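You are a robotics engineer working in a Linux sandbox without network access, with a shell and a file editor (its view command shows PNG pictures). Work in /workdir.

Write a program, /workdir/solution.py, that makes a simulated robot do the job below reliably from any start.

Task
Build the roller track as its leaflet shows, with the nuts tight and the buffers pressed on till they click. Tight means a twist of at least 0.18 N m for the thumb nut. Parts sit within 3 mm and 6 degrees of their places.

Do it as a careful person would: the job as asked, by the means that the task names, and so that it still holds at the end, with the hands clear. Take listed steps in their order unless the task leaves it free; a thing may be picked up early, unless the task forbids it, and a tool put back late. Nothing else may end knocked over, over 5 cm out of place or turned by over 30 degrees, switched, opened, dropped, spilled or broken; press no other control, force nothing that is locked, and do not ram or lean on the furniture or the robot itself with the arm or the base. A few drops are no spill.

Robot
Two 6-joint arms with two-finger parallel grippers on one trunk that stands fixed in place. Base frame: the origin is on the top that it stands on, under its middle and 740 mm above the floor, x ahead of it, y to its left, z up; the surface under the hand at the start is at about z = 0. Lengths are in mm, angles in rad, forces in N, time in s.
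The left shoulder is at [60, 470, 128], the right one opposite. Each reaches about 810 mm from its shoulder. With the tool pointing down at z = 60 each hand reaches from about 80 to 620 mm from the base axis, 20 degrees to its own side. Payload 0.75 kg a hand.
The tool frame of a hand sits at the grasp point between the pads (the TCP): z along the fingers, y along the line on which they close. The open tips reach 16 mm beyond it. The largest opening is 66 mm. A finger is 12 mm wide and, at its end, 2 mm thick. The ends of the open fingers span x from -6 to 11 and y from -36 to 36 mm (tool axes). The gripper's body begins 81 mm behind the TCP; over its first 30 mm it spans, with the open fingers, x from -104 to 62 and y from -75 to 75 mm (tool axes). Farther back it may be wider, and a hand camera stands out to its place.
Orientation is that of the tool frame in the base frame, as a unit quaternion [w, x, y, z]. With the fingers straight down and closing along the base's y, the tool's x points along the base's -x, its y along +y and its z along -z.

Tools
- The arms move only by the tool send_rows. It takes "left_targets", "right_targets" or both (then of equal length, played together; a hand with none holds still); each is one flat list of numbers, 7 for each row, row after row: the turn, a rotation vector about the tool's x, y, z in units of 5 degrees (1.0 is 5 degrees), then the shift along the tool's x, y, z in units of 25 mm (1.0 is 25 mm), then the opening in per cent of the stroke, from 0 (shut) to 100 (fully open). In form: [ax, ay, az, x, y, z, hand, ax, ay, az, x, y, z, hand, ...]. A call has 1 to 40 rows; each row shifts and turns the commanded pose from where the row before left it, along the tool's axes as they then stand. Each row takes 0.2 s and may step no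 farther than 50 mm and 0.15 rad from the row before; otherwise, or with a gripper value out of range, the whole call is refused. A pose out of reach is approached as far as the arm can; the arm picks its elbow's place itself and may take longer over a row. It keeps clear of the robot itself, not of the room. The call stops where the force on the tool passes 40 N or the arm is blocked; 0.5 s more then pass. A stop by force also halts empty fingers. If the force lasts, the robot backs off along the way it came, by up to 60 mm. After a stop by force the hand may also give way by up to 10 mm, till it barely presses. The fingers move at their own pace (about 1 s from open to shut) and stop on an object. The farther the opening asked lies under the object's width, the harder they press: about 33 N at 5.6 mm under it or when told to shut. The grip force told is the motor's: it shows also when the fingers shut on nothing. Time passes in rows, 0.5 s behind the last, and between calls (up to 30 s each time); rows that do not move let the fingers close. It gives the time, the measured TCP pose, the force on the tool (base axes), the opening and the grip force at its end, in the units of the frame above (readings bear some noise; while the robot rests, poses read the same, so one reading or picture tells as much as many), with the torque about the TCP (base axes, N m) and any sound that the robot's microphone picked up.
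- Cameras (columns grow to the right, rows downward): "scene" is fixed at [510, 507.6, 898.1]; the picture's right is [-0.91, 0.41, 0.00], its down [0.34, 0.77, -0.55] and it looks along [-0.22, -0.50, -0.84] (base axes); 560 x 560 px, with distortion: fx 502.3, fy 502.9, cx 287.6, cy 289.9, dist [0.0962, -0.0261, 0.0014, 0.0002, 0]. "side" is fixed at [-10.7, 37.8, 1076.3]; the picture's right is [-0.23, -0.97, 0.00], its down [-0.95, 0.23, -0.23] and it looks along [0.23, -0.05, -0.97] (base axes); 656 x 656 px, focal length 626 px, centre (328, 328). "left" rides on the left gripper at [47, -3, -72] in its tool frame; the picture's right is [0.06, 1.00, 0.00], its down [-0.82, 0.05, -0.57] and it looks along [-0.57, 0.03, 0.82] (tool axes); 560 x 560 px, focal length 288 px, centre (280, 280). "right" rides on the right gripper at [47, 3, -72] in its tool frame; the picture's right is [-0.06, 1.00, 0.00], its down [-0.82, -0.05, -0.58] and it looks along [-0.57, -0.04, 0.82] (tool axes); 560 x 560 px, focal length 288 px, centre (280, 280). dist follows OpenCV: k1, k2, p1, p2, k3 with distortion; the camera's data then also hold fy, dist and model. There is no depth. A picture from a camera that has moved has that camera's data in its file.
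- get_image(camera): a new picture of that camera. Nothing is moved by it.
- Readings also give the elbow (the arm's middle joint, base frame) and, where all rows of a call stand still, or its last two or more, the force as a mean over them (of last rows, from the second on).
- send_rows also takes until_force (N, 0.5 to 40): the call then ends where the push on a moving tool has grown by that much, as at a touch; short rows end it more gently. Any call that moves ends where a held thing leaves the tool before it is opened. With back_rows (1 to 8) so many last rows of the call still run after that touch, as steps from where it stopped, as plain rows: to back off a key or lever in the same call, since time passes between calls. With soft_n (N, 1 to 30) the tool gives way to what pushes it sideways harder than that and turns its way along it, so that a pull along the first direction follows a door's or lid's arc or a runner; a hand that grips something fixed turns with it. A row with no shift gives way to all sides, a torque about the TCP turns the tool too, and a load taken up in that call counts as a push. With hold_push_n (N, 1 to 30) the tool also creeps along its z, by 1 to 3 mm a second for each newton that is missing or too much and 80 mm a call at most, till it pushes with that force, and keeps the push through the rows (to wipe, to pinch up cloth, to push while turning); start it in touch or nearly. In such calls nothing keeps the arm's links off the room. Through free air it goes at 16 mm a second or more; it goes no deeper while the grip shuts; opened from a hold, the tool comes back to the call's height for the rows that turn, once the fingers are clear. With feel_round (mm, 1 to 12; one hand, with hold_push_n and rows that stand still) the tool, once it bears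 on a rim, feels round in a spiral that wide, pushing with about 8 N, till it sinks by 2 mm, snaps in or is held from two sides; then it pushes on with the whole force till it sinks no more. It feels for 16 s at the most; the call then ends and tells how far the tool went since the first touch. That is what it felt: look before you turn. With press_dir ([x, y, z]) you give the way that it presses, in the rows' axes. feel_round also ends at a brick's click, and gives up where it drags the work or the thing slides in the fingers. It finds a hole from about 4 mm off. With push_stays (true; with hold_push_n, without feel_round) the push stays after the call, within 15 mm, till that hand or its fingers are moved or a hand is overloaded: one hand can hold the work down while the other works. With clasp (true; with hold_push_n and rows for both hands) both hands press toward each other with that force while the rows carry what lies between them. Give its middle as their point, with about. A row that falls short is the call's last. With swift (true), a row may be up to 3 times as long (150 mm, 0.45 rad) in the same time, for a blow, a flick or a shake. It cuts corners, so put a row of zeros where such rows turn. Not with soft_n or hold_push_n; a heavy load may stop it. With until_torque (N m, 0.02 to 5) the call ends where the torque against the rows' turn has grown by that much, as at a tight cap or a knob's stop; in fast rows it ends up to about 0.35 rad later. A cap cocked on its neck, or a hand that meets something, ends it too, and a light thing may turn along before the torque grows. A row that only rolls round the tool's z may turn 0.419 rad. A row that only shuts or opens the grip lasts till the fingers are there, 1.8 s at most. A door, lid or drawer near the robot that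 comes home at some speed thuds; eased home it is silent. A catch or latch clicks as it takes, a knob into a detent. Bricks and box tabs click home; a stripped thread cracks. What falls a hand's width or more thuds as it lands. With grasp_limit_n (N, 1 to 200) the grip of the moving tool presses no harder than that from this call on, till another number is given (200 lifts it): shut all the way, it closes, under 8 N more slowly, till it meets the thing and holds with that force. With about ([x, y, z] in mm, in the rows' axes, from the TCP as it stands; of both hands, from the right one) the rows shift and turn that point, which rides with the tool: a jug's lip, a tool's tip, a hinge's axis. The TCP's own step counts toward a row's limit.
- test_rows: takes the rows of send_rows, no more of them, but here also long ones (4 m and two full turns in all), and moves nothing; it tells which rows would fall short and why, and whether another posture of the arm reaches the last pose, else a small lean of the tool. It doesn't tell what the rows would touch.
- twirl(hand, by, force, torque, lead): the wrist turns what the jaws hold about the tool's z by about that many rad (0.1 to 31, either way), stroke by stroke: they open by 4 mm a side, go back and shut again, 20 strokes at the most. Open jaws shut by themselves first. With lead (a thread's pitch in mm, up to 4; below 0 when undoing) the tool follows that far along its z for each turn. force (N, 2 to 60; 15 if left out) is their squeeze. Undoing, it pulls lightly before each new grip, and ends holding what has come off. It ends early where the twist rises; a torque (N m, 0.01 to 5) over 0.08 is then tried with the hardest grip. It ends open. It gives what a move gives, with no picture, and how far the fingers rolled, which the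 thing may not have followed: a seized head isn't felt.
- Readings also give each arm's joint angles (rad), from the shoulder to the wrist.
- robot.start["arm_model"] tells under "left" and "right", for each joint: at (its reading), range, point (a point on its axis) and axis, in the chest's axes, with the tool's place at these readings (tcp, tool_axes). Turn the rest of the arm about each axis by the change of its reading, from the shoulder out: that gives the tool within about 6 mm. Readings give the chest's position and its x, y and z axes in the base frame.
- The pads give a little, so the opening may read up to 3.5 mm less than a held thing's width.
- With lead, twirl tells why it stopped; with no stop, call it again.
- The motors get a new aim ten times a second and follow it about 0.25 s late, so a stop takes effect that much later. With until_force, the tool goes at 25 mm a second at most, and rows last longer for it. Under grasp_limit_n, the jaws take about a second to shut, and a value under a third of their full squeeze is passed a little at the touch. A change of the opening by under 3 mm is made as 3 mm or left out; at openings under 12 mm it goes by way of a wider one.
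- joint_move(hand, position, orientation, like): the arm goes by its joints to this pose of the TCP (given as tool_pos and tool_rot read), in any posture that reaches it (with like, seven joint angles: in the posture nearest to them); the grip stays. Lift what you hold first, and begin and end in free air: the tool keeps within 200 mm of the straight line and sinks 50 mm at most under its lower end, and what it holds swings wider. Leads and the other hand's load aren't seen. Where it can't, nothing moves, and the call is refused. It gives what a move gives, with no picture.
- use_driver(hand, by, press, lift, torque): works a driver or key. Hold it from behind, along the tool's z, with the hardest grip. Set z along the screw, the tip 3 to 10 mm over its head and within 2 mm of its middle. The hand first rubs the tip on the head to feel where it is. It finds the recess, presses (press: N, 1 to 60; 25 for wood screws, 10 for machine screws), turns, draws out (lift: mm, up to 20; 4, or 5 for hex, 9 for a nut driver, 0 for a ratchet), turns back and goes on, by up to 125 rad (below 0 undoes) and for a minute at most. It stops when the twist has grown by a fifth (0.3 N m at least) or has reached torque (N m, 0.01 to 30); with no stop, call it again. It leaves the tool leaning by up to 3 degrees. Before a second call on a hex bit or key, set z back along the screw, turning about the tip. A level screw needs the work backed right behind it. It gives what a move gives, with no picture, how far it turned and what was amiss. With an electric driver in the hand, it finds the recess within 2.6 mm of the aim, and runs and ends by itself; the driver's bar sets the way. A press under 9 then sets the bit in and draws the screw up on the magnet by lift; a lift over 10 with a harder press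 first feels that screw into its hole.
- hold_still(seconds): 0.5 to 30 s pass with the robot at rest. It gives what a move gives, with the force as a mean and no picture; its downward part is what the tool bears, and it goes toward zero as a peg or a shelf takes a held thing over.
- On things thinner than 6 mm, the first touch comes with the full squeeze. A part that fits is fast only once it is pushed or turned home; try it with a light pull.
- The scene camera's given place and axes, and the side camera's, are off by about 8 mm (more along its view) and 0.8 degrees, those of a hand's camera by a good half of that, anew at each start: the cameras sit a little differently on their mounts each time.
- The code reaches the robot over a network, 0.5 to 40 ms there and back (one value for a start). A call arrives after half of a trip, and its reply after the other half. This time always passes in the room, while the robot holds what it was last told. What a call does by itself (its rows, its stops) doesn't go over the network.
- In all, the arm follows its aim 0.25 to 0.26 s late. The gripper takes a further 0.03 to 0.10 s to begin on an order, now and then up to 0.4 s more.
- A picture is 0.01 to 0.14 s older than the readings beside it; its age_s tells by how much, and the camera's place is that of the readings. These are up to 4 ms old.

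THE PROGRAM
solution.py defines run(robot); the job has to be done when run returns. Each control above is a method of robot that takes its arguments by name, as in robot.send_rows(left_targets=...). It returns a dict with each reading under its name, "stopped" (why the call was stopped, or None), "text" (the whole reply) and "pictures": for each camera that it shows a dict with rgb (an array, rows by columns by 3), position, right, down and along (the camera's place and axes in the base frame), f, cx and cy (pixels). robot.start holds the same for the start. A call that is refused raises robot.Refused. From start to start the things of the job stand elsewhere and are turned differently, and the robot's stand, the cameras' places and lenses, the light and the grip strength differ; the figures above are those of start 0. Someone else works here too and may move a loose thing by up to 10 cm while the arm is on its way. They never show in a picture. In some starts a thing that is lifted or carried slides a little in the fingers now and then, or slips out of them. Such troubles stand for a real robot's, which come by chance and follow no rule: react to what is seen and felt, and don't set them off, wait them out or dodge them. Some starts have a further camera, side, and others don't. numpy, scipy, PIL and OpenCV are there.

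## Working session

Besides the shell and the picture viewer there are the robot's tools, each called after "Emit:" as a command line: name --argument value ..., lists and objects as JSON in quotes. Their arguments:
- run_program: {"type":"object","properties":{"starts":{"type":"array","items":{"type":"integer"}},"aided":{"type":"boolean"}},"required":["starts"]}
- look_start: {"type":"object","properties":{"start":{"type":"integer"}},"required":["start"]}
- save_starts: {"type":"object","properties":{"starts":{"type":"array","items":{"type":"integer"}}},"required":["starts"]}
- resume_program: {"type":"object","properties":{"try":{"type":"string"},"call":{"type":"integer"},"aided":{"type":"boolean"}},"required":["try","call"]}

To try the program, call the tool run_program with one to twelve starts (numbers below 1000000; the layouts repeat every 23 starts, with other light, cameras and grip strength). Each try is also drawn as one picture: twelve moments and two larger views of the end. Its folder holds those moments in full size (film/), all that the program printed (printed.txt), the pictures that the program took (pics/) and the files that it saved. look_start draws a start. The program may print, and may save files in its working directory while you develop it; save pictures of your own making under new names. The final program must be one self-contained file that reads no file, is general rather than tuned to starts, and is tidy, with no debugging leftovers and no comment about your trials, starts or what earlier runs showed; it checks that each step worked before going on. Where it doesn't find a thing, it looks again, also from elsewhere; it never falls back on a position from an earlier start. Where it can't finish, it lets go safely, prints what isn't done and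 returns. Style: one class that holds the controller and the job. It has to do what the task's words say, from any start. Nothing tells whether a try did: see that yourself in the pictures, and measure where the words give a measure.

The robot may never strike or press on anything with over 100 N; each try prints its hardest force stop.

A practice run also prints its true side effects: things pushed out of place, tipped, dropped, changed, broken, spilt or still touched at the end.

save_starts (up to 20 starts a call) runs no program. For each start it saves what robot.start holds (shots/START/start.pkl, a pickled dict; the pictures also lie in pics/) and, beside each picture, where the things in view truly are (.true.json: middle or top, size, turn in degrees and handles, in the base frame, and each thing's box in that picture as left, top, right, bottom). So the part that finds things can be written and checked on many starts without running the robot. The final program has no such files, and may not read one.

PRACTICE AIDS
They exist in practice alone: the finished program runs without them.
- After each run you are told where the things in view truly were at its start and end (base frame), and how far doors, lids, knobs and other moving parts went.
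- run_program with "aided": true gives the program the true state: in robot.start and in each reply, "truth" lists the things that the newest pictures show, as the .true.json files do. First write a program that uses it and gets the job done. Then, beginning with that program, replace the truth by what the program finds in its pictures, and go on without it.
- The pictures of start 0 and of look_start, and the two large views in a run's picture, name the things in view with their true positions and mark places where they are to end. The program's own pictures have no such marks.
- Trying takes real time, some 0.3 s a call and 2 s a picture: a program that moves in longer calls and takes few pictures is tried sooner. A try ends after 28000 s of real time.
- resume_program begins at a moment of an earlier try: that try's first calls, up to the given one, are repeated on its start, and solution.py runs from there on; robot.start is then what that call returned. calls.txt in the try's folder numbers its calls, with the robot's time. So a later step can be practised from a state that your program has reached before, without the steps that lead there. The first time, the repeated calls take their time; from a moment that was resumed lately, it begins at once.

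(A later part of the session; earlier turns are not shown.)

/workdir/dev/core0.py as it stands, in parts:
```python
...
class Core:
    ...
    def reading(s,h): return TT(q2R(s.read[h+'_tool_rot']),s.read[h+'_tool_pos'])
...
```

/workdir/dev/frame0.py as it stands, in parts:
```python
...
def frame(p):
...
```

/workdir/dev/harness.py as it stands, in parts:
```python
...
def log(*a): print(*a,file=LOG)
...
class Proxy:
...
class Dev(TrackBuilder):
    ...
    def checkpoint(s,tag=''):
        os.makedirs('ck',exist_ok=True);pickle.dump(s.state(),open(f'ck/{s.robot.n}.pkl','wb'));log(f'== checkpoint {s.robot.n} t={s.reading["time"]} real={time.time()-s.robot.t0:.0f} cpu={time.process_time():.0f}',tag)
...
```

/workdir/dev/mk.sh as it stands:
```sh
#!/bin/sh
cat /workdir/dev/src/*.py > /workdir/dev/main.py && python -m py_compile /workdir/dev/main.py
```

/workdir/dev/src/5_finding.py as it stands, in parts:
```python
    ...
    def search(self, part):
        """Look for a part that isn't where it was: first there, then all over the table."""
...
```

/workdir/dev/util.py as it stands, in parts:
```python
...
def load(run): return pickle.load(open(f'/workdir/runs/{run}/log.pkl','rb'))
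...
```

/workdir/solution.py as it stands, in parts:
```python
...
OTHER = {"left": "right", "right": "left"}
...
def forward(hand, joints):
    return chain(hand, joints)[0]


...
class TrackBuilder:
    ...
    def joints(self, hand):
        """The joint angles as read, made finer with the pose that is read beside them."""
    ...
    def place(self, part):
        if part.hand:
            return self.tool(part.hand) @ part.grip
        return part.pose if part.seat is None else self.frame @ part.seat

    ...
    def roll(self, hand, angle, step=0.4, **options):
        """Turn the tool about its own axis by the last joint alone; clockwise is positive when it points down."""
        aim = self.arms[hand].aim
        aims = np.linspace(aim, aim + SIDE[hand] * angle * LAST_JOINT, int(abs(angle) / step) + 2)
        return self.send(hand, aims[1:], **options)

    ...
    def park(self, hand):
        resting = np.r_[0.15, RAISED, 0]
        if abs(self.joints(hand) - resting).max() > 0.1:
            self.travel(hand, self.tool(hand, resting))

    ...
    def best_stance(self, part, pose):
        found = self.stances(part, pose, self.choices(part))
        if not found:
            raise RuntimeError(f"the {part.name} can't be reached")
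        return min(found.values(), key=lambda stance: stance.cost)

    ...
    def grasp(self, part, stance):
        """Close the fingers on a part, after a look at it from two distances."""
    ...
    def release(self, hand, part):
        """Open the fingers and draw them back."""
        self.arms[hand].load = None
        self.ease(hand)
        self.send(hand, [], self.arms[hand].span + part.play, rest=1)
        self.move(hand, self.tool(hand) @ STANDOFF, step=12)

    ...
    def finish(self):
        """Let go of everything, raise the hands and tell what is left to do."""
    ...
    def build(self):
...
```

View /tmp/a.png

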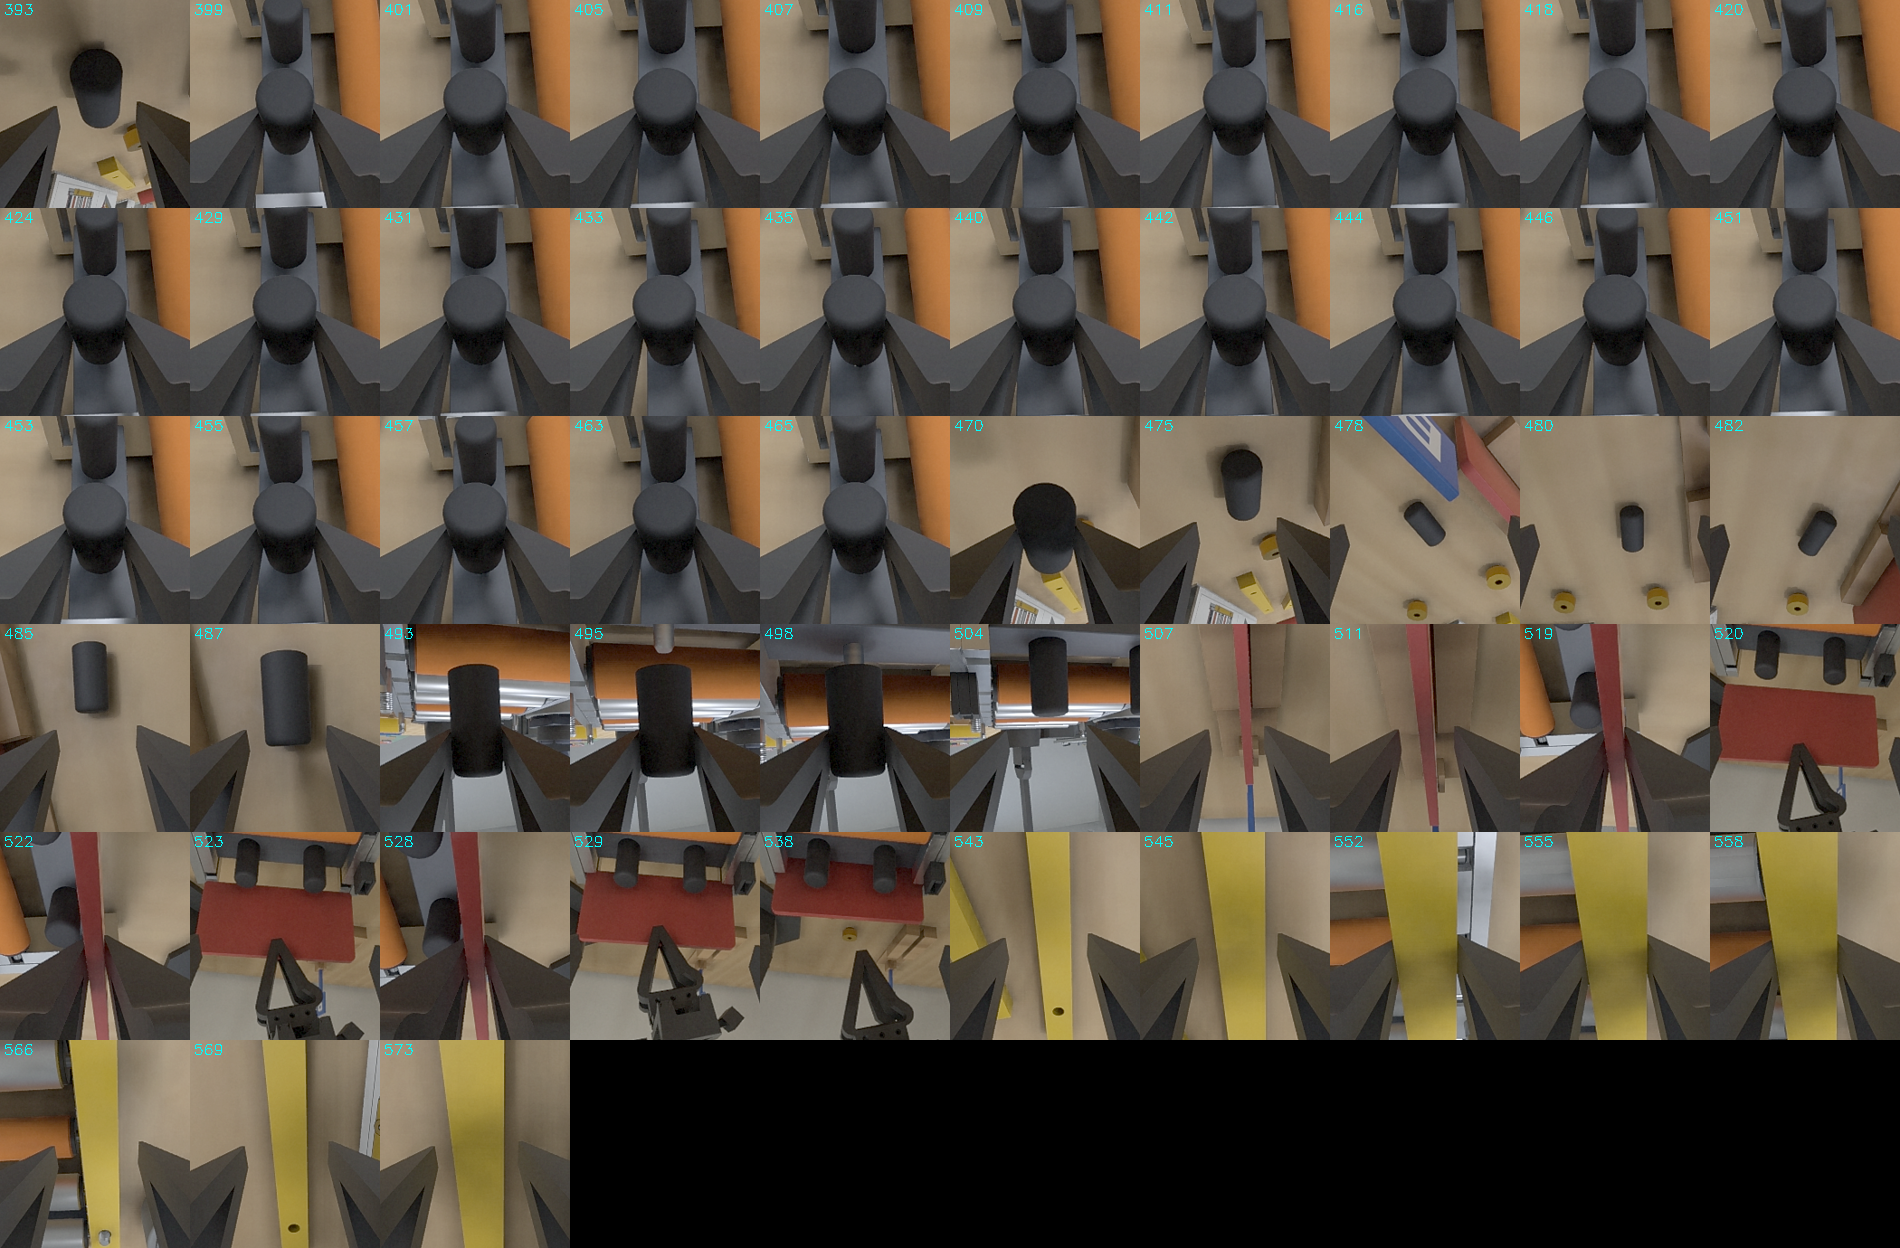

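```bash
cd /workdir/dev; ls | tr '\n' ' '; echo; grep -l -i "undo\|break.\?away\|audit" *.py | head; cat mkdev.sh mkdrill.sh; grep -h -i "tighten\|twist" ../runs/031_start184/log.txt | head -8 | cut -c1-260
```

```text
F.sh L.sh NOTES.md __pycache__ an1.py an2.py an3.py an4.py ba.py ba0.py ck core0.py cs.py ctl.py drill.py e1.py e2.py e3.py e4.py e5.py e6.py e7.py ed.py ends.py exp1.py exp2.py fing.pkl fing0.py fing1.py fit1.pkl fit2.pkl fit3.pkl frame0.py g1.py g2.py g3.py g4.py g5.py g6.py g7.py g8.py geo.py gl.py harness.py kin.py log.txt main.py meas.py mk.sh mkdev.sh mkdrill.sh mont.py par1.pkl par2.pkl resume.json seen.py sheet.py show.py src src_c10 src_c7 src_c8 src_c9 t1.py t10.py t11.py t12.py t13.py t14.py t15.py t16.py t17.py t18.py t19.py t2.py t20.py t21.py t22.py t23.py t3.py t30.py t31.py t32.py t33.py t34.py t4.py t40.py t41.py t42.py t43.py t44.py t45.py t46.py t5.py t50.py t51.py t52.py t53.py t54.py t55.py t56.py t57.py t6.py t60.py t61.py t62.py t63.py t64.py t65.py t66.py t67.py t68.py t69.py t7.py t70.py t71.py t72.py t73.py t8.py t9.py track.py truthlib.py util.py vis.py wrapper.py zo.py zoom.py 
t45.py
t46.py
# self-contained build with logging
cd /workdir/dev; sh mk.sh
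python - <<'P'
m=open('main.py').read();m=m[:m.index('def run(robot)')]
h=open('harness.py').read();h=h[:h.index('def load_view')].replace('import main\nfrom main import *\n','').replace('getattr(main,n)','globals()[n]').replace('getattr(main,sh)','globals()[sh]').replace("'main.py' in f.filename","f.lineno<%d"%m.count('\n'))
open('../solution.py','w').write(m+h+'''
def run(robot):
    b=Dev(Proxy(robot));b.build();b.checkpoint('end')
''')
P
cd /workdir/dev; sh mkdev.sh
python - "$1" <<'P'
import sys
s=open('../solution.py').read();s=s[:s.index('\ndef run(robot)')]
open('../solution.py','w').write(s+open('drill.py').read()+'''
def run(robot):
    b=Drill(Proxy(robot))
    try: b.%s
    except Exception: log(traceback.format_exc())
'''%sys.argv[1])
P
    [591] roll 1.16 False twist 0.06 lag 0.012 w 24.6 nut z [84.6]
    [603] roll 5.60 False twist 0.04 lag 0.021 w 24.6 nut z [85.2]
    [615] roll 5.57 False twist 0.05 lag 0.018 w 24.6 nut z [83.7]
    [627] roll 5.59 False twist 0.02 lag 0.020 w 24.6 nut z [82.6]
    [634] roll 5.59 False twist 0.00 lag 0.019 w 24.6 nut z [81.8]
    [640] roll 5.60 False twist 0.03 lag 0.015 w 24.6 nut z [80.5]
    [648] roll 5.59 False twist 0.03 lag 0.017 w 24.6 nut z [79.2]
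    [654] roll 5.58 True twist -0.13 lag 0.000 w 24.8 nut z [78.4]
```

```bash
cd /workdir/dev; grep -h "roll" ../runs/031_start184/log.txt | grep twist | sed -n 8,42p | cut -c1-100; cat harness.py | head -120
```

```text
    [654] roll 5.58 True twist -0.13 lag 0.000 w 24.8 nut z [78.4]
    [661] roll 0.04 False twist 0.27 lag 0.044 w 24.4 nut z [78.1]
    [662] roll 0.01 False twist 0.30 lag 0.044 w 24.4 nut z [78.1]
    [663] roll 0.01 False twist 0.34 lag 0.044 w 24.4 nut z [78.1]
    [694] roll 1.71 False twist 0.04 lag 0.010 w 24.6 nut z [84.2]
    [702] roll 5.55 False twist 0.06 lag -0.003 w 24.6 nut z [84.8]
    [711] roll 5.59 False twist 0.06 lag 0.004 w 24.6 nut z [83.8]
    [723] roll 5.58 False twist 0.02 lag 0.001 w 24.6 nut z [82.7]
    [733] roll 5.60 False twist 0.03 lag 0.012 w 24.6 nut z [81.1]
    [740] roll 5.58 False twist 0.04 lag 0.009 w 24.6 nut z [80.4]
    [749] roll 5.60 False twist 0.05 lag 0.011 w 24.6 nut z [78.9]
    [755] roll 5.60 True twist -0.12 lag 0.000 w 24.6 nut z [77.9]
    [761] roll 0.04 False twist 0.26 lag 0.040 w 24.4 nut z [77.2]
    [762] roll 0.01 False twist 0.28 lag 0.036 w 24.4 nut z [77.2]
    [763] roll 0.01 False twist 0.35 lag 0.040 w 24.4 nut z [77.2]
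    [764] roll 0.01 False twist 0.35 lag 0.041 w 24.4 nut z [77.2]
    [822] roll 5.10 False twist 0.02 lag 0.018 w 24.6 nut z [83.7]
    [829] roll 5.58 False twist 0.04 lag 0.014 w 24.6 nut z [84.1]
    [836] roll 5.58 False twist 0.02 lag 0.017 w 24.6 nut z [83.8]
    [843] roll 5.60 False twist -0.01 lag 0.019 w 24.6 nut z [82.4]
    [849] roll 5.60 False twist 0.03 lag 0.019 w 24.6 nut z [81.5]
    [856] roll 5.58 False twist 0.03 lag 0.010 w 24.6 nut z [80.3]
    [862] roll 5.60 True twist -0.05 lag -0.000 w 24.8 nut z [79.1]
    [868] roll 0.04 False twist 0.22 lag 0.027 w 25.1 nut z [78.2]
    [869] roll 0.01 False twist 0.28 lag 0.027 w 25.1 nut z [78.2]
    [870] roll 0.01 False twist 0.31 lag 0.028 w 25.1 nut z [78.2]
    [922] roll 3.09 False twist 0.01 lag 0.013 w 24.6 nut z [85.4]
    [931] roll 5.58 False twist 0.03 lag 0.015 w 24.6 nut z [85.1]
    [937] roll 5.60 False twist 0.03 lag 0.011 w 24.6 nut z [84.0]
    [944] roll 5.58 False twist 0.03 lag 0.006 w 24.6 nut z [83.2]
    [950] roll 5.59 False twist 0.04 lag 0.015 w 24.6 nut z [81.9]
    [956] roll 5.60 False twist 0.00 lag 0.014 w 24.6 nut z [81.1]
    [963] roll 5.59 False twist -0.01 lag 0.017 w 24.6 nut z [79.6]
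    [970] roll 5.59 True twist -0.12 lag -0.000 w 24.6 nut z [79.1]
    [977] roll 0.04 False twist 0.16 lag 0.027 w 24.2 nut z [78.5]
"""Development wrapper: logs, overlays, checkpoints."""
import pickle,time,os,sys,traceback,glob
import numpy as np, cv2
import main
from main import *
np.set_printoptions(linewidth=200,suppress=True,precision=2)
LOG=open('log.txt','w',buffering=1)
def log(*a): print(*a,file=LOG)
def six(T): return (untwist(T)*[1,1,1,57.3,57.3,57.3]).round(1)
class Proxy:
    def __init__(s,r): s.r=r;s.n=0;s.start=r.start;s.Refused=r.Refused;s.last=None;s.truth=r.start.get('truth');s.t0=time.time()
    def __getattr__(s,name):
        f=getattr(s.r,name)
        def g(**k):
            s.n+=1;o=f(**k)
            if name=='get_image': s.last=o['pictures'][k['camera']];s.truth=o.get('truth')
            else:
                extra=[l for l in o['text'].split('\n') if l and not l.startswith(('left_','right_','time:','chest','left joints allow','right joints allow','stops so far','stopped in'))]
                if extra or o.get('stopped'): log(f'  [{s.n}] {name}',{a:b for a,b in k.items() if 'targets' not in a},'STOPPED' if o.get('stopped') else '',o.get('stopped') or '',extra)
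            return o
        return g
def draw(view,items,rgb,k=1):
    im=np.clip(cv2.resize(rgb[:,:,::-1],None,fx=k,fy=k,interpolation=cv2.INTER_CUBIC)*1.3,0,255).astype(np.uint8)
    for j,(s,T,others) in enumerate(items):
        e=visible_edges(view,s,T,others);t=e.normals[:,::-1]*[1,-1]
        for a,b in zip((e.pixels+.5)*k-.5,t): cv2.line(im,tuple(np.rint((a-b*1.2)*16).astype(int)),tuple(np.rint((a+b*1.2)*16).astype(int)),[(0,0,255),(0,255,0),(255,0,255),(255,255,0)][j%4],1,cv2.LINE_AA,4)
    return im
class Dev(TrackBuilder):
    def state(s):
        d={k:v for k,v in s.__dict__.items() if k not in('robot','mishaps')};d['reading']={k:v for k,v in s.reading.items() if k not in('pictures','truth')}
        d['fixtures']={k:(next((n for n in('TRAY','LEAFLET','ROBOT') if getattr(main,n) is sh),sh),p) for k,(sh,p) in s.fixtures.items()}
        memo={}
        def light(p):
            if id(p) not in memo: memo[id(p)]=Record(**{**p.__dict__,'kind':None,'holder':p.holder and p.holder[1].tolist()})
            return memo[id(p)]
        d['parts']=[light(p) for p in s.parts];d['arms']={h:Record(**{**a.__dict__,'load':a.load and light(a.load)}) for h,a in s.arms.items()}
        return d
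    def restore(s,d):
        s.__dict__.update(d);s.fixtures={k:(getattr(main,sh) if isinstance(sh,str) else sh,p) for k,(sh,p) in s.fixtures.items()}
        for sh,_ in s.fixtures.values(): sh.__dict__.setdefault('fillet',None)
        for p in s.parts: p.__dict__.update({**dict(lost=False,mishaps=0,evidence=0.,doubt=0.,play=KINDS[p.name].play),**p.__dict__});p.kind=KINDS[p.name];p.holder=p.holder and (HOLDERS[p.name],np.array(p.holder))
        for a in s.arms.values(): a.__dict__.setdefault('span',a.load.kind.width if a.load else 0)
    def checkpoint(s,tag=''):
        os.makedirs('ck',exist_ok=True);pickle.dump(s.state(),open(f'ck/{s.robot.n}.pkl','wb'));log(f'== checkpoint {s.robot.n} t={s.reading["time"]} real={time.time()-s.robot.t0:.0f} cpu={time.process_time():.0f}',tag)
    def look(s,hand,masked=True):
        v=super().look(hand,masked);v.n=s.robot.n;os.makedirs('v',exist_ok=True);p=s.robot.last
        pickle.dump(dict(png=cv2.imencode('.jpg',p['rgb'],[cv2.IMWRITE_JPEG_QUALITY,98,cv2.IMWRITE_JPEG_SAMPLING_FACTOR,cv2.IMWRITE_JPEG_SAMPLING_FACTOR_444])[1],f=p['f'],cx=p['cx'],cy=p['cy'],hand=hand,joints=v.joints,pose=v.pose,gap=s.reading[hand+'_grip_width'] if masked else None,state=s.state(),truth=s.robot.truth),open(f'v/{v.n}.pkl','wb'))
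        return v
    def _n(s): return f'[{s.robot.n}]' if hasattr(s,'robot') else ''
    def sense_frame(s,view):
        a=s.frame;f=super().sense_frame(view);log(f'    {s._n()} frame {f.score:.2f}/{f.count} d',six(inv(a)@s.frame));return f
    def sense_grip(s,view,part):
        a=part.grip;f=super().sense_grip(view,part);log(f'    {s._n()} grip{"" if view.hand==part.hand else "W"} {f.score:.2f}/{f.count} d',six(part.grip@inv(a)),'w',s.reading[part.hand+'_grip_width'],'in frame',(inv(s.frame)@s.place(part))[:3,3].round(1));return f
    def fit_part(s,view,name,pose,sigmas,without=None,doubt=0.):
        f=super().fit_part(view,name,pose,sigmas,without,doubt)
        if without is not None and not getattr(s,'quiet',0): log(f'    {s._n()} part {f.score:.2f}/{f.count} {f.good} d',six(inv(facing(pose)@inv(pose)@f.pose@inv(facing(pose)))@np.eye(4))*-1)
        return f
    def identify(s,view,part):
        s.quiet=1;f=super().identify(view,part);s.quiet=0
        t=f and min((t for t in getattr(getattr(s,'robot',0),'truth',0) or [] if part.name in t['name']),key=lambda t:norm(f.pose[:3,3]-t['centre']),default=None)
        log(f'    {s._n()} IDENT {part.name}',f and f'{f.score:.2f}/{f.count} {f.pose[:3,3].round()} up {f.pose[2,:3].round(1)}',t and (t['centre'],t.get('tilt',0)));return f
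    def settle(s,hand,target,point=PAD,within=.45,span=20):
        n=s.robot.n;m=super().settle(hand,target,point,within,span);log(f'    {s._n()} settle {s.robot.n-n}x miss',m.round(1),'rot',six(inv(s.tool(hand))@target)[3:],'F',s.reading[hand+'_contact_force']);return m
    def recover(s,part):
        log('  !! mishap',s._n(),traceback.format_exc(limit=0).strip(),[f'{f.name}:{f.lineno}' for f in traceback.extract_tb(sys.exc_info()[2]) if 'main.py' in f.filename]);super().recover(part)
    def press_on(s,part,spot):
        r=super().press_on(part,spot);log(f'    {s._n()} press',r,'F',s.reading[part.hand+'_contact_force'],'h',round(s.height(part,spot),1));return r
    def push_home(s,part,spot):
        h=part.hand;r=super().push_home(part,spot);log(f'    {s._n()} home',r,'F',s.reading[h+'_contact_force'],'h',round(s.height(part,spot),1));return r
    def lower(s,part,spot,height):
        r=super().lower(part,spot,height);log(f'    {s._n()} lower',r,'F',s.reading[part.hand+'_contact_force'],'h',round(s.height(part,spot),1));return r
    def roll_room(s,hand,part):
        r=super().roll_room(hand,part);log(f'    {s._n()} roll room',np.round(r,1));return r
    def roll(s,hand,angle,step=.4,**k):
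        r=super().roll(hand,angle,step,**k)
        if k: log(f'    {s._n()} roll {angle:.2f}',r,'twist %.2f lag %.3f'%(-forward(hand,s.joints(hand))[:3,2]@s.reading[hand+'_wrist_torque'],SIDE[hand]*(s.arms[hand].aim-s.joints(hand))[5]),'w',s.reading[hand+'_grip_width'],'nut z',[round(float(s.place(p)[2,3]),1) for p in s.parts if p.name=='thumb nut' and not p.done and s.place(p)[2,3]>60])
        return r
    def prepare(s):
        if not s.parts: super().prepare()
    def mount(s,name,seat):
        if any(p.done and np.allclose(p.seat,seat) for p in s.parts): return
        if name==getattr(s,'stop',None): raise LookupError('stop')
        try: super().mount(name,seat)
        except Exception: log(traceback.format_exc());raise
    def post_witness(s,hand,part,pose):
        super().post_witness(hand,part,pose);c=inv(pose)@s.tool(hand)@s.arms[hand].camera;log(f'    {s._n()} witness at',c[:3,3].round())
    def finish(s):
        log('FINISH',traceback.format_exc() if sys.exc_info()[0] else '',[p.name for p in s.parts if not p.done]);super().finish()
    def sits(s,part,seat,above,aside):
        r=super().sits(part,seat,above,aside)
        if r or norm((s.frame@seat-s.place(part))[:3,3])<40: log(f'    {s._n()} SITS {part.name}',r,(inv(s.frame@seat)@s.place(part))[:3,3].round(1))
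        return r
    def makeshift(s,part):
        m=super().makeshift(part);log(f'  plan makeshift {m.hand} {m.cost:.1f} span {breadth(part,m.grip):.0f} lean {np.arccos(-m.tool[2,2]*.9999)/DEG:.0f} at',apply(inv(m.grip),PAD).round());return m
    def plan(s,part,seat):
        s.checkpoint(part.name);p=super().plan(part,seat)
        if p is None: log(f'  plan {part.name} at {s.place(part)[:3,3].round()} {part.hand} no way');return p
        log('N'*(part.play==NARROW)+f'  plan {part.name} at {s.place(part)[:3,3].round()} {p.stance.hand} cost {p.cost:.1f} tilt {np.arccos(-p.stance.grip[2,2]*.99999)/DEG:.0f}','direct' if p.spot.seat is seat else f'via {s.spot_pose(p.spot)[:3,3].round()}');return p
def load_view(run,n,b=None):
    d=pickle.load(open(f'/workdir/runs/{run}/v/{n}.pkl','rb'));rgb=cv2.imdecode(d['png'],1)
    own=b is None
    if own: b=Dev.__new__(Dev);b.restore(d['state'])
    v=make_view(dict(rgb=rgb,f=d['f'],cx=d['cx'],cy=d['cy']),b.arms[d['hand']].camera,d['gap'],getattr(b.arms[d['hand']],'wood',None));v.pic=rgb;v.hand=d['hand'];v.joints=d['joints'];v.n=n;v.truth=d['truth']
    v.pose=b.tool(v.hand,v.joints)@b.arms[v.hand].camera
    return v,b
def load_ck(run,n):
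    b=Dev.__new__(Dev);b.restore(pickle.load(open(f'/workdir/runs/{run}/ck/{n}.pkl','rb')));return b
def compare(b,truth):
    out=[]
    for t in truth:
        c=[b.frame[:3,3]+38*Z] if t['name']=='track frame' else [b.place(p)[:3,3] for p in b.parts if p.name in t['name']]
        d=min((x-t['centre'] for x in c),key=norm,default=None);out.append(f"{t['name'].split()[-1]}{d.round(1) if d is not None else None}")
    return ' '.join(out)
```

```bash
cd /workdir/dev; export OMP_NUM_THREADS=1; cp ../solution.py final_v1.py; md5sum final_v1.py; python - <<'E'
import pickle,glob
d=pickle.load(open(sorted(glob.glob('/workdir/runs/031_start184/v/7*.pkl'))[3],'rb'));print([t for t in d['truth'] if 'nut' in t['name']][:1])
E
sh mkdev.sh; python - <<'E'
s=open('../solution.py').read();s=s[:s.index('\ndef run(robot)')]
open('../solution.py','w').write(s+'''
def audit(s,part):
    seat=part.seat;part.done=False
    stance=s.best_stance(part,s.place(part));hand=stance.hand
    s.park(OTHER[hand]);s.grasp(part,stance)
    tw=lambda:round(float(-forward(hand,s.joints(hand))[:3,2]@s.reading[hand+'_wrist_torque']),2)
    def yaw():
        s.robot.get_image(camera=hand)
        return [v for t in s.robot.truth or [] if 'nut' in t['name'] and norm((s.frame@seat)[:3,3]-t['centre'])<25 for k,v in t.items() if 'yaw' in k or 'turn' in k]
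    try:
        out=[(tw(),yaw())]
        for level in (0.12,0.18,0.23,0.28,0.33):
            for _ in range(25):
                if tw()>=level: break
                s.roll(hand,0.005,rest=2)
            out.append((tw(),yaw()))
        back=[]
        for _ in range(30):
            s.roll(hand,-0.015,rest=2);back.append(tw())
        log('AUDIT',hand,out,'undo peak',sorted(back)[:3],'last',back[-1],yaw())
    finally:
        part.hand=None;part.seat=seat;part.done=True;s.release(hand,part)
def run(robot):
    b=Dev(Proxy(robot));b.build();b.checkpoint('end')
    for part in [p for p in b.parts if p.name=='thumb nut' and p.done]:
        try: audit(b,part)
        except Exception: log('AUDIT failed',traceback.format_exc());part.done=True
    b.finish()
''')
E
python -c "import ast;ast.parse(open('/workdir/solution.py').read())"
```

```text
bbf9d6fe3ddb53750415a2201c625e6b  final_v1.py
[{'name': 'thumb nut', 'centre': [207.0, -78.0, 81.0], 'size': [27.0, 27.0, 18.0], 'yaw': -160.0, 'tilt': 0, 'foot_top_z': [72.0, 90.0]}]
```

Emit:
run_program --starts '[246,247,248,253,254,260]' --aided true

```text
start 246: the program ran to its end; ended at 1670 s after 1242 calls; force stops 0; side effects: none; picture: runs/035_start246/film.png
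truly, at the start (base frame, mm): track frame middle [260.0, -78.0, 38.0], turned -94.0 degrees; steel roller middle [229.0, 213.0, 22.0], turned 19.0 degrees; steel roller middle [312.0, 241.0, 22.0], turned 19.0 degrees; brake roller middle [188.0, 198.0, 22.0], turned 19.0 degrees; steel roller middle [396.0, 270.0, 22.0], turned 19.0 degrees; steel roller middle [271.0, 227.0, 22.0], turned 19.0 degrees; brake roller middle [354.0, 255.0, 22.0], turned 19.0 degrees; guide rail middle [405.0, -59.0, 9.0], turned -91.0 degrees; guide rail middle [450.0, -150.0, 9.0], turned -92.0 degrees; stop plate middle [422.0, -390.0, 45.0], turned -92.0 degrees; route flag middle [418.0, -497.0, 66.0], turned -92.0 degrees; rubber buffer middle [34.0, -165.0, 11.0], turned 172.0 degrees; thumb nut middle [268.0, -399.0, 9.0], turned 152.0 degrees; thumb nut middle [537.0, -414.0, 9.0], turned 106.0 degrees; rubber buffer middle [195.0, -481.0, 11.0], turned 153.0 degrees; thumb nut middle [342.0, -547.0, 9.0], turned 40.0 degrees
truly, at the end (base frame, mm): track frame middle [260.0, -77.0, 38.0], turned -94.0 degrees; steel roller middle [258.0, -118.0, 43.0], turned -94.0 degrees; steel roller middle [268.0, 20.0, 43.0], turned -94.0 degrees; brake roller middle [253.0, -164.0, 43.0], turned 86.0 degrees; steel roller middle [270.0, 65.0, 43.0], turned 86.0 degrees; steel roller middle [261.0, -72.0, 43.0], turned -94.0 degrees; brake roller middle [263.0, -26.0, 43.0], turned -94.0 degrees; guide rail middle [341.0, -54.0, 59.0], turned 86.0 degrees; guide rail middle [184.0, -43.0, 59.0], turned 86.0 degrees; stop plate middle [250.0, -231.0, 55.0], turned 176.0 degrees; route flag middle [330.0, -210.0, 110.0], turned 83.0 degrees; rubber buffer middle [283.0, -211.0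, 52.0], turned -82.0 degrees; thumb nut middle [334.0, -146.0, 77.0], turned -156.0 degrees; thumb nut middle [347.0, 37.0, 77.0], turned 83.0 degrees; rubber buffer middle [219.0, -206.0, 52.0], turned 153.0 degrees; thumb nut middle [191.0, 48.0, 77.0], turned 160.0 degrees

start 247: the program ran to its end; ended at 1829 s after 1386 calls; force stops 1, the hardest at 40 N; side effects: none; picture: runs/035_start247/film.png
truly, at the start (base frame, mm): track frame middle [269.0, -123.0, 38.0], turned -89.0 degrees; steel roller middle [219.0, 228.0, 22.0], turned -7.0 degrees; steel roller middle [306.0, 217.0, 22.0], turned -7.0 degrees; brake roller middle [175.0, 233.0, 22.0], turned -7.0 degrees; steel roller middle [394.0, 206.0, 22.0], turned -7.0 degrees; steel roller middle [263.0, 222.0, 22.0], turned -7.0 degrees; brake roller middle [350.0, 211.0, 22.0], turned -7.0 degrees; guide rail middle [420.0, -191.0, 9.0], turned -85.0 degrees; guide rail middle [479.0, -148.0, 9.0], turned -92.0 degrees; stop plate middle [355.0, -445.0, 45.0], turned -78.0 degrees; route flag middle [377.0, -550.0, 66.0], turned -78.0 degrees; rubber buffer middle [571.0, -520.0, 11.0], turned -92.0 degrees; thumb nut middle [91.0, -59.0, 9.0], turned 29.0 degrees; thumb nut middle [222.0, -343.0, 9.0], turned -91.0 degrees; rubber buffer middle [254.0, -483.0, 11.0], turned -129.0 degrees; thumb nut middle [259.0, -537.0, 9.0], turned -71.0 degrees
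truly, at the end (base frame, mm): track frame middle [270.0, -123.0, 38.0], turned -89.0 degrees; steel roller middle [270.0, -25.0, 43.0], turned -89.0 degrees; steel roller middle [270.0, -164.0, 43.0], turned -89.0 degrees; brake roller middle [269.0, -72.0, 43.0], turned -89.0 degrees; steel roller middle [267.0, 20.0, 43.0], turned 91.0 degrees; steel roller middle [270.0, -118.0, 43.0], turned -89.0 degrees; brake roller middle [271.0, -209.0, 43.0], turned 91.0 degrees; guide rail middle [191.0, -96.0, 59.0], turned 91.0 degrees; guide rail middle [348.0, -94.0, 59.0], turned 91.0 degrees; stop plate middle [271.0, -277.0, 55.0], turned 1.0 degrees; route flag middle [350.0, -249.0, 110.0], turned 90.0 degrees; rubber buffer middle [303.0, -254.0, 52.0], turned -79.0 degrees; thumb nut middle [348.0, -185.0, 77.0], turned 115.0 degrees; thumb nut middle [192.0, -187.0, 77.0], turned -49.0 degrees; rubber buffer middle [239.0, -255.0, 52.0], turned -66.0 degrees; thumb nut middle [190.0, -3.0, 77.0], turned 85.0 degrees
trying again: the right arm was stopped: stopped in row 1 (right hand): the force on the tool passed its limit at 40 N (the readings are from after the stop); the commanded pose is now the measured one

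start 248: the program ran to its end; ended at 1773 s after 1336 calls; force stops 0; side effects: none; picture: runs/035_start248/film.png
truly, at the start (base frame, mm): track frame middle [183.0, -52.0, 38.0], turned -97.0 degrees; steel roller middle [173.0, 279.0, 22.0], turned -14.0 degrees; steel roller middle [258.0, 258.0, 22.0], turned -14.0 degrees; brake roller middle [130.0, 290.0, 22.0], turned -14.0 degrees; steel roller middle [344.0, 237.0, 22.0], turned -14.0 degrees; steel roller middle [216.0, 269.0, 22.0], turned -14.0 degrees; brake roller middle [301.0, 248.0, 22.0], turned -14.0 degrees; guide rail middle [333.0, -19.0, 9.0], turned 88.0 degrees; guide rail middle [497.0, 26.0, 9.0], turned -93.0 degrees; stop plate middle [410.0, -262.0, 45.0], turned -91.0 degrees; route flag middle [408.0, -369.0, 66.0], turned -91.0 degrees; rubber buffer middle [128.0, -289.0, 11.0], turned 180.0 degrees; thumb nut middle [343.0, -211.0, 9.0], turned 142.0 degrees; thumb nut middle [522.0, -298.0, 9.0], turned -47.0 degrees; rubber buffer middle [557.0, -492.0, 11.0], turned 84.0 degrees; thumb nut middle [228.0, -370.0, 9.0], turned -112.0 degrees
truly, at the end (base frame, mm): track frame middle [182.0, -51.0, 38.0], turned -97.0 degrees; steel roller middle [193.0, 46.0, 43.0], turned -97.0 degrees; steel roller middle [176.0, -91.0, 43.0], turned -97.0 degrees; brake roller middle [187.0, 0.0, 43.0], turned -97.0 degrees; steel roller middle [199.0, 91.0, 43.0], turned 83.0 degrees; steel roller middle [183.0, -45.0, 43.0], turned -97.0 degrees; brake roller middle [171.0, -136.0, 43.0], turned 83.0 degrees; guide rail middle [262.0, -31.0, 59.0], turned 83.0 degrees; guide rail middle [108.0, -14.0, 59.0], turned -97.0 degrees; stop plate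 middle [164.0, -204.0, 55.0], turned 173.0 degrees; route flag middle [245.0, -187.0, 110.0], turned -97.0 degrees; rubber buffer middle [198.0, -185.0, 52.0], turned 176.0 degrees; thumb nut middle [252.0, -123.0, 77.0], turned -131.0 degrees; thumb nut middle [118.0, 78.0, 77.0], turned 56.0 degrees; rubber buffer middle [135.0, -178.0, 52.0], turned 173.0 degrees; thumb nut middle [273.0, 60.0, 77.0], turned 65.0 degrees
trying again: the thumb nut or the frame has shifted

start 253: the program ran to its end; ended at 1832 s after 1386 calls; force stops 0; side effects: none; picture: runs/035_start253/film.png
truly, at the start (base frame, mm): track frame middle [289.0, -20.0, 38.0], turned -94.0 degrees; steel roller middle [232.0, 296.0, 22.0], turned 13.0 degrees; steel roller middle [318.0, 317.0, 22.0], turned 13.0 degrees; brake roller middle [189.0, 286.0, 22.0], turned 13.0 degrees; steel roller middle [403.0, 337.0, 22.0], turned 13.0 degrees; steel roller middle [275.0, 306.0, 22.0], turned 13.0 degrees; brake roller middle [361.0, 327.0, 22.0], turned 13.0 degrees; guide rail middle [424.0, -5.0, 9.0], turned -93.0 degrees; guide rail middle [470.0, -32.0, 9.0], turned -90.0 degrees; stop plate middle [440.0, -286.0, 45.0], turned -77.0 degrees; route flag middle [463.0, -391.0, 66.0], turned -77.0 degrees; rubber buffer middle [137.0, 22.0, 11.0], turned -73.0 degrees; thumb nut middle [213.0, -312.0, 9.0], turned 111.0 degrees; thumb nut middle [352.0, -386.0, 9.0], turned 120.0 degrees; rubber buffer middle [49.0, -158.0, 11.0], turned 78.0 degrees; thumb nut middle [334.0, -317.0, 9.0], turned 163.0 degrees
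truly, at the end (base frame, mm): track frame middle [289.0, -20.0, 38.0], turned -94.0 degrees; steel roller middle [287.0, -60.0, 43.0], turned -94.0 degrees; steel roller middle [295.0, 78.0, 43.0], turned -94.0 degrees; brake roller middle [283.0, -106.0, 43.0], turned 86.0 degrees; steel roller middle [298.0, 123.0, 43.0], turned 86.0 degrees; steel roller middle [290.0, -15.0, 43.0], turned -94.0 degrees; brake roller middle [294.0, 32.0, 43.0], turned -94.0 degrees; guide rail middle [369.0, 4.0, 59.0], turned -94.0 degrees; guide rail middle [213.0, 15.0, 59.0], turned -94.0 degrees; stop plate middle [280.0, -174.0, 55.0], turned 176.0 degrees; route flag middle [359.0, -152.0, 110.0], turned -97.0 degrees; rubber buffer middle [312.0, -153.0, 52.0], turned -169.0 degrees; thumb nut middle [207.0, -78.0, 77.0], turned 178.0 degrees; thumb nut middle [375.0, 95.0, 77.0], turned -111.0 degrees; rubber buffer middle [248.0, -149.0, 52.0], turned -81.0 degrees; thumb nut middle [363.0, -88.0, 77.0], turned -156.0 degrees
trying again: the thumb nut or the frame has shifted

start 254: the program ran to its end; ended at 1938 s after 1461 calls; force stops 0; side effects: none; picture: runs/035_start254/film.png
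truly, at the start (base frame, mm): track frame middle [189.0, -99.0, 38.0], turned -83.0 degrees; steel roller middle [229.0, 248.0, 22.0], turned 20.0 degrees; steel roller middle [311.0, 278.0, 22.0], turned 20.0 degrees; brake roller middle [187.0, 232.0, 22.0], turned 20.0 degrees; steel roller middle [394.0, 308.0, 22.0], turned 20.0 degrees; steel roller middle [270.0, 263.0, 22.0], turned 20.0 degrees; brake roller middle [353.0, 293.0, 22.0], turned 20.0 degrees; guide rail middle [421.0, -63.0, 9.0], turned -90.0 degrees; guide rail middle [491.0, -40.0, 9.0], turned -86.0 degrees; stop plate middle [399.0, -333.0, 45.0], turned -97.0 degrees; route flag middle [386.0, -439.0, 66.0], turned -97.0 degrees; rubber buffer middle [365.0, -146.0, 11.0], turned 29.0 degrees; thumb nut middle [238.0, -417.0, 9.0], turned -23.0 degrees; thumb nut middle [256.0, -488.0, 9.0], turned -133.0 degrees; rubber buffer middle [483.0, -266.0, 11.0], turned -36.0 degrees; thumb nut middle [141.0, -323.0, 9.0], turned -80.0 degrees
truly, at the end (base frame, mm): track frame middle [189.0, -99.0, 38.0], turned -83.0 degrees; steel roller middle [193.0, -139.0, 43.0], turned -83.0 degrees; steel roller middle [177.0, -2.0, 43.0], turned -83.0 degrees; brake roller middle [198.0, -185.0, 43.0], turned -84.0 degrees; steel roller middle [173.0, 44.0, 43.0], turned -83.0 degrees; steel roller middle [187.0, -94.0, 43.0], turned -83.0 degrees; brake roller middle [181.0, -48.0, 43.0], turned 97.0 degrees; guide rail middle [107.0, -79.0, 59.0], turned 96.0 degrees; guide rail middle [262.0, -61.0, 59.0], turned -83.0 degrees; stop plate middle [207.0, -252.0, 55.0], turned -173.0 degrees; route flag middle [282.0, -216.0, 110.0], turned -83.0 degrees; rubber buffer middle [172.0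, -233.0, 52.0], turned -37.0 degrees; thumb nut middle [118.0, -171.0, 77.0], turned 86.0 degrees; thumb nut middle [97.0, 12.0, 77.0], turned -24.0 degrees; rubber buffer middle [236.0, -226.0, 52.0], turned -4.0 degrees; thumb nut middle [273.0, -153.0, 77.0], turned -66.0 degrees
trying again: the left arm was stopped: stopped in row 11 (left hand): the held thing left the tool; the commanded pose is now the measured one
trying again: the buffer isn't where it was
trying again: the right arm was stopped: stopped in row 4 (right hand): the held thing left the tool; the commanded pose is now the measured one

start 260: the program ran to its end; ended at 1622 s after 1164 calls; force stops 0; side effects: none; picture: runs/035_start260/film.png
truly, at the start (base frame, mm): track frame middle [293.0, -76.0, 38.0], turned -88.0 degrees; steel roller middle [176.0, 272.0, 22.0], turned -8.0 degrees; steel roller middle [263.0, 260.0, 22.0], turned -8.0 degrees; brake roller middle [133.0, 278.0, 22.0], turned -8.0 degrees; steel roller middle [351.0, 247.0, 22.0], turned -8.0 degrees; steel roller middle [220.0, 266.0, 22.0], turned -8.0 degrees; brake roller middle [307.0, 253.0, 22.0], turned -8.0 degrees; guide rail middle [428.0, -42.0, 9.0], turned -92.0 degrees; guide rail middle [476.0, -38.0, 9.0], turned 91.0 degrees; stop plate middle [438.0, -334.0, 45.0], turned -94.0 degrees; route flag middle [430.0, -441.0, 66.0], turned -94.0 degrees; rubber buffer middle [100.0, -220.0, 11.0], turned -119.0 degrees; thumb nut middle [145.0, -73.0, 9.0], turned -151.0 degrees; thumb nut middle [300.0, -493.0, 9.0], turned 54.0 degrees; rubber buffer middle [242.0, -328.0, 11.0], turned 152.0 degrees; thumb nut middle [340.0, -343.0, 9.0], turned 0.0 degrees
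truly, at the end (base frame, mm): track frame middle [293.0, -76.0, 38.0], turned -88.0 degrees; steel roller middle [287.0, 67.0, 43.0], turned 92.0 degrees; steel roller middle [293.0, -71.0, 43.0], turned -88.0 degrees; brake roller middle [292.0, -25.0, 43.0], turned -88.0 degrees; steel roller middle [295.0, -117.0, 43.0], turned -88.0 degrees; steel roller middle [289.0, 21.0, 43.0], turned -88.0 degrees; brake roller middle [296.0, -162.0, 43.0], turned 92.0 degrees; guide rail middle [213.0, -50.0, 59.0], turned 92.0 degrees; guide rail middle [369.0, -45.0, 59.0], turned 92.0 degrees; stop plate middle [299.0, -230.0, 55.0], turned -178.0 degrees; route flag middle [377.0, -200.0, 110.0], turned -90.0 degrees; rubber buffer middle [330.0, -206.0, 52.0], turned -89.0 degrees; thumb nut middle [217.0, -143.0, 77.0], turned -146.0 degrees; thumb nut middle [210.0, 41.0, 77.0], turned 165.0 degrees; rubber buffer middle [266.0, -209.0, 52.0], turned -44.0 degrees; thumb nut middle [373.0, -137.0, 77.0], turned 76.0 degrees
```

```bash
cd /workdir/runs; cp ../dev/final_v1.py ../solution.py; for d in 035_*; do echo $d; grep -A0 "AUDIT" $d/log.txt | sed 's/\.0\]/]/g; s/[][(),]//g' | cut -c1-170; done; grep -h "Error" 035_*/log.txt | cut -c1-120 | sort | uniq -c; grep -B14 -A6 "passed its limit" 035_start247/log.txt | head -30 | cut -c1-190
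```

```text
035_start246
AUDIT right 0.1 -169 0.15 -169 0.19 -170 0.27 -170 0.28 -171 0.39 -173 undo peak -0.29 -0.26 -0.26 last -0.08 -156
--
AUDIT left 0.03 75 0.14 75 0.23 75 0.23 75 0.29 74 0.36 72 undo peak -0.3 -0.3 -0.28 last -0.16 82
--
AUDIT right -0.04  0.14  0.2  0.24  0.29  0.35  undo peak -0.33 -0.29 -0.27 last -0.03 
--
AUDIT left 0.11 143 0.12 143 0.23 143 0.23 143 0.29 142 0.33 142 undo peak -0.28 -0.25 -0.25 last -0.08 160
035_start247
AUDIT right -0.11 -60 0.14 -59 0.2 -60 0.23 -61 0.32 -63 0.36 -66 undo peak -0.31 -0.31 -0.29 last -0.05 -49
--
AUDIT right 0.07 108 0.18 108 0.18 108 0.28 108 0.28 108 0.33 104 undo peak -0.27 -0.26 -0.26 last -0.26 114
--
AUDIT right -0.01  0.13  0.21  0.25  0.33  0.33  undo peak -0.3 -0.27 -0.25 last -0.03 
--
AUDIT right -0.02 64 0.12 64 0.0 64 0.06 65 0.3 65 0.33 62 undo peak -0.31 -0.31 -0.29 last -0.06 85
035_start248
AUDIT right 0.09 -156 0.18 -156 0.18 -156 0.15 -157 -0.01 -157 0.42 -156 undo peak -0.21 -0.19 -0.18 last -0.07 -131
--
AUDIT left -0.04 54 0.2 54 0.2 54 0.23 53 0.28 52 0.34 47 undo peak -0.38 -0.32 -0.32 last -0.12 64
--
AUDIT right 0.06  0.14  0.22  0.28  0.28  0.33  undo peak -0.25 -0.21 -0.2 last -0.07 
--
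AUDIT left -0.02 38 0.12 39 0.18 39 0.27 38 0.3 37 0.33 35 undo peak -0.31 -0.3 -0.28 last -0.04 56
035_start253
AUDIT right 0.03 -171 0.13 -171 0.19 -171 0.29 -171 0.29 -171 0.39 -174 undo peak -0.33 -0.29 -0.24 last -0.08 -156
--
AUDIT left -0.12 -125 0.13 -125 0.19 -125 0.23 -125 0.29 -127 0.33 -130 undo peak -0.32 -0.32 -0.32 last -0.05 -112
--
AUDIT right -0.16 164 0.17 166 0.19 165 0.23 164 0.29 161 0.38 158 undo peak -0.33 -0.29 -0.26 last -0.05 178
--
AUDIT left -0.1  0.17  0.21  0.03  -0.01  0.18  undo peak -0.34 -0.28 -0.27 last -0.07 
035_start254
AUDIT right -0.09 -83 0.14 -81 0.18 -81 0.27 -83 0.31 -85 0.36 -86 undo peak -0.27 -0.26 -0.24 last -0.03 -65
--
AUDIT right 0.03 69 0.13 69 0.09 68 -0.11 69 0.21 68 0.33 65 undo peak -0.3 -0.28 -0.27 last -0.02 86
--
AUDIT left -0.02  0.13  0.19  0.05  0.1  0.33  undo peak -0.31 -0.29 -0.26 last -0.07 
--
AUDIT right 0.03 -34 0.27 -34 0.27 -34 0.27 -34 0.35 -35 0.35 -35 undo peak -0.27 -0.26 -0.26 last -0.13 -24
035_start260
AUDIT right 0.01 -164 0.12 -163 0.18 -164 0.24 -164 0.29 -166 0.33 -168 undo peak -0.26 -0.26 -0.25 last -0.05 -146
--
AUDIT right 0.05 61 0.13 61 0.21 61 0.24 61 0.3 61 0.33 59 undo peak -0.27 -0.26 -0.25 last -0.09 76
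--
AUDIT left 0.04 156 0.21 156 0.21 156 0.27 155 0.28 155 0.38 154 undo peak -0.31 -0.3 -0.26 last -0.14 165
--
AUDIT left 0.02  0.21  0.21  0.28  0.28  0.2  undo peak -0.23 -0.23 -0.22 last -0.08 
      1   !! mishap [236] RuntimeError: the left arm was stopped: stopped in row 11 (left hand): the held thing left the tool; t
      1   !! mishap [362] RuntimeError: the buffer isn't where it was ['mount:1904', 'advance:1882', 'pick:1636', 'grasp:1612', 
      1   !! mishap [494] RuntimeError: the right arm was stopped: stopped in row 4 (right hand): the held thing left the tool; 
      1   !! mishap [561] RuntimeError: the right arm was stopped: stopped in row 1 (right hand): the force on the tool passed i
      1   !! mishap [678] RuntimeError: the thumb nut or the frame has shifted ['mount:1904', 'advance:1885', 'set_in:1707', 'se
      1   !! mishap [830] RuntimeError: the thumb nut or the frame has shifted ['mount:1904', 'advance:1885', 'set_in:1707', 'se
    [543] frame 0.90/122 d [ 0.1  0.1  0.2 -0.   0.   0. ]
    [543] part 0.84/56 True d [-0.2 -0.9 -0.  -0.1 -0.   0.1]
    [543] SITS rail True [ 1.2  0.5 -0. ]
== checkpoint 543 t=777.6 real=778 cpu=151 thumb nut
  plan thumb nut at [ 221. -345.    9.] right cost 2.8 tilt 0 direct
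    [546] part 0.87/58 True d [-0.  -0.1  0.7 -0.  -0.   0. ]
    [547] settle 1x miss [-0.8  0.1  0.3] rot [-0.3  0.  -0.1] F [0.5, 1.0, 2.8]
    [548] part 0.89/58 True d [-0.  -0.2  0.4 -0.   0.  -0. ]
    [549] settle 1x miss [0.4 0.1 0.1] rot [ 0.2  0.  -0. ] F [0.6, 0.1, 2.8]
    [554] grip 0.92/40 d [-0.8 -0.   0.1 -0.   0.2  0. ] w 24.2 in frame [ 60.8 -74.8 109.2]
    [554] frame 0.79/263 d [-0.4  0.4 -0.7 -0.1  0.1  0.3]
    [556] settle 2x miss [ 0.4 -0.3  1.1] rot [-0.1 -0.   0.1] F [-0.8, -0.2, 0.5]
    [557] grip 0.94/40 d [-0.  -0.   0.   0.   0.2  0. ] w 24.2 in frame [ 63.3 -78.4  92.4]
    [557] frame 0.79/219 d [-0.4  0.   0.2  0.1 -0.  -0. ]
  [561] send_rows {} STOPPED stopped in row 1 (right hand): the force on the tool passed its limit at 40 N (the readings are from after the stop); the commanded pose is now the measured one 
  !! mishap [561] RuntimeError: the right arm was stopped: stopped in row 1 (right hand): the force on the tool passed its limit at 40 N (the readings are from after the stop); the commanded
== checkpoint 561 t=800.5 real=799 cpu=155 thumb nut
  plan thumb nut at [ 193. -189.   87.] right cost 0.5 tilt 0 direct
    [563] grip 0.91/39 d [ 0.3  0.2  0.2  0.1  0.4 -0. ] w 24.2 in frame [ 63.5 -79.1  97.6]
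    [563] frame 0.75/147 d [-0.2 -0.2 -0.3 -0.  -0.   0.1]
    [565] settle 2x miss [ 0.5 -0.7 -0.1] rot [ 0.1  0.4 -0.2] F [2.3, 3.4, -1.0]
    [566] grip 0.91/39 d [ 0.1  0.  -0.2  0.   0.3 -0. ] w 24.2 in frame [ 63.1 -78.5  93.8]
```

```bash
cd /workdir/dev; python - <<'E'
import glob,re,numpy as np
M=[];N=[];fb=0
for f in sorted(glob.glob('/workdir/runs/03[0-5]_*/log.txt')+glob.glob('/workdir/runs/02[4-9]_*/log.txt')):
    free=[];last=[]
    for l in open(f):
        m=re.search(r'roll ([\d.]+) (\w+) twist (-?[\d.]+)',l)
        if m:
            if float(m[1])>1 and m[2]=='False': free.append(float(m[3]));last=[]
            elif float(m[1])<.05: last.append(float(m[3]))
        if 'home True' in l and last and len(free)>3:
            M.append(np.median(free));N.append((np.mean(last[-2:])-np.median(free),np.mean(last[-2:]),f.split('/')[-2],last[-8:]));free=[];last=[]
        if 'checkpoint' in l: free=[];last=[]
print(len(M),'friction',np.percentile(M,[0,5,50,95,100]).round(3),'net',np.percentile([n[0] for n in N],[0,1,5,50,95,100]).round(3))
for n in sorted(N)[:8]: print(round(n[0],3),n[2],n[3])
E
```

```text
147 friction [0.   0.01 0.03 0.04 0.05] net [0.15  0.21  0.237 0.275 0.313 0.335]
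0.15 026_start79 [0.13, 0.03, 0.0, 0.02, 0.04, 0.03, 0.11, 0.23]
0.21 031_start192 [0.22, 0.1, 0.03, 0.08, 0.17, 0.15, 0.23, 0.25]
0.21 031_start194 [0.27, 0.22, 0.27, 0.26, 0.28, 0.24, 0.26]
0.22 031_start189 [0.06, 0.12, 0.11, 0.16, 0.18, 0.18, 0.24, 0.24]
0.23 035_start248 [0.21, 0.27, 0.24, 0.22, 0.25, 0.25, 0.25, 0.27]
0.235 031_start184 [0.22, 0.24, 0.25, 0.23, 0.24, 0.26, 0.26, 0.27]
0.235 035_start253 [0.23, 0.25, 0.27, 0.25, 0.31, 0.27, 0.28]
0.235 035_start260 [0.18, 0.21, 0.24, 0.27, 0.26, 0.29, 0.27, 0.28]
```

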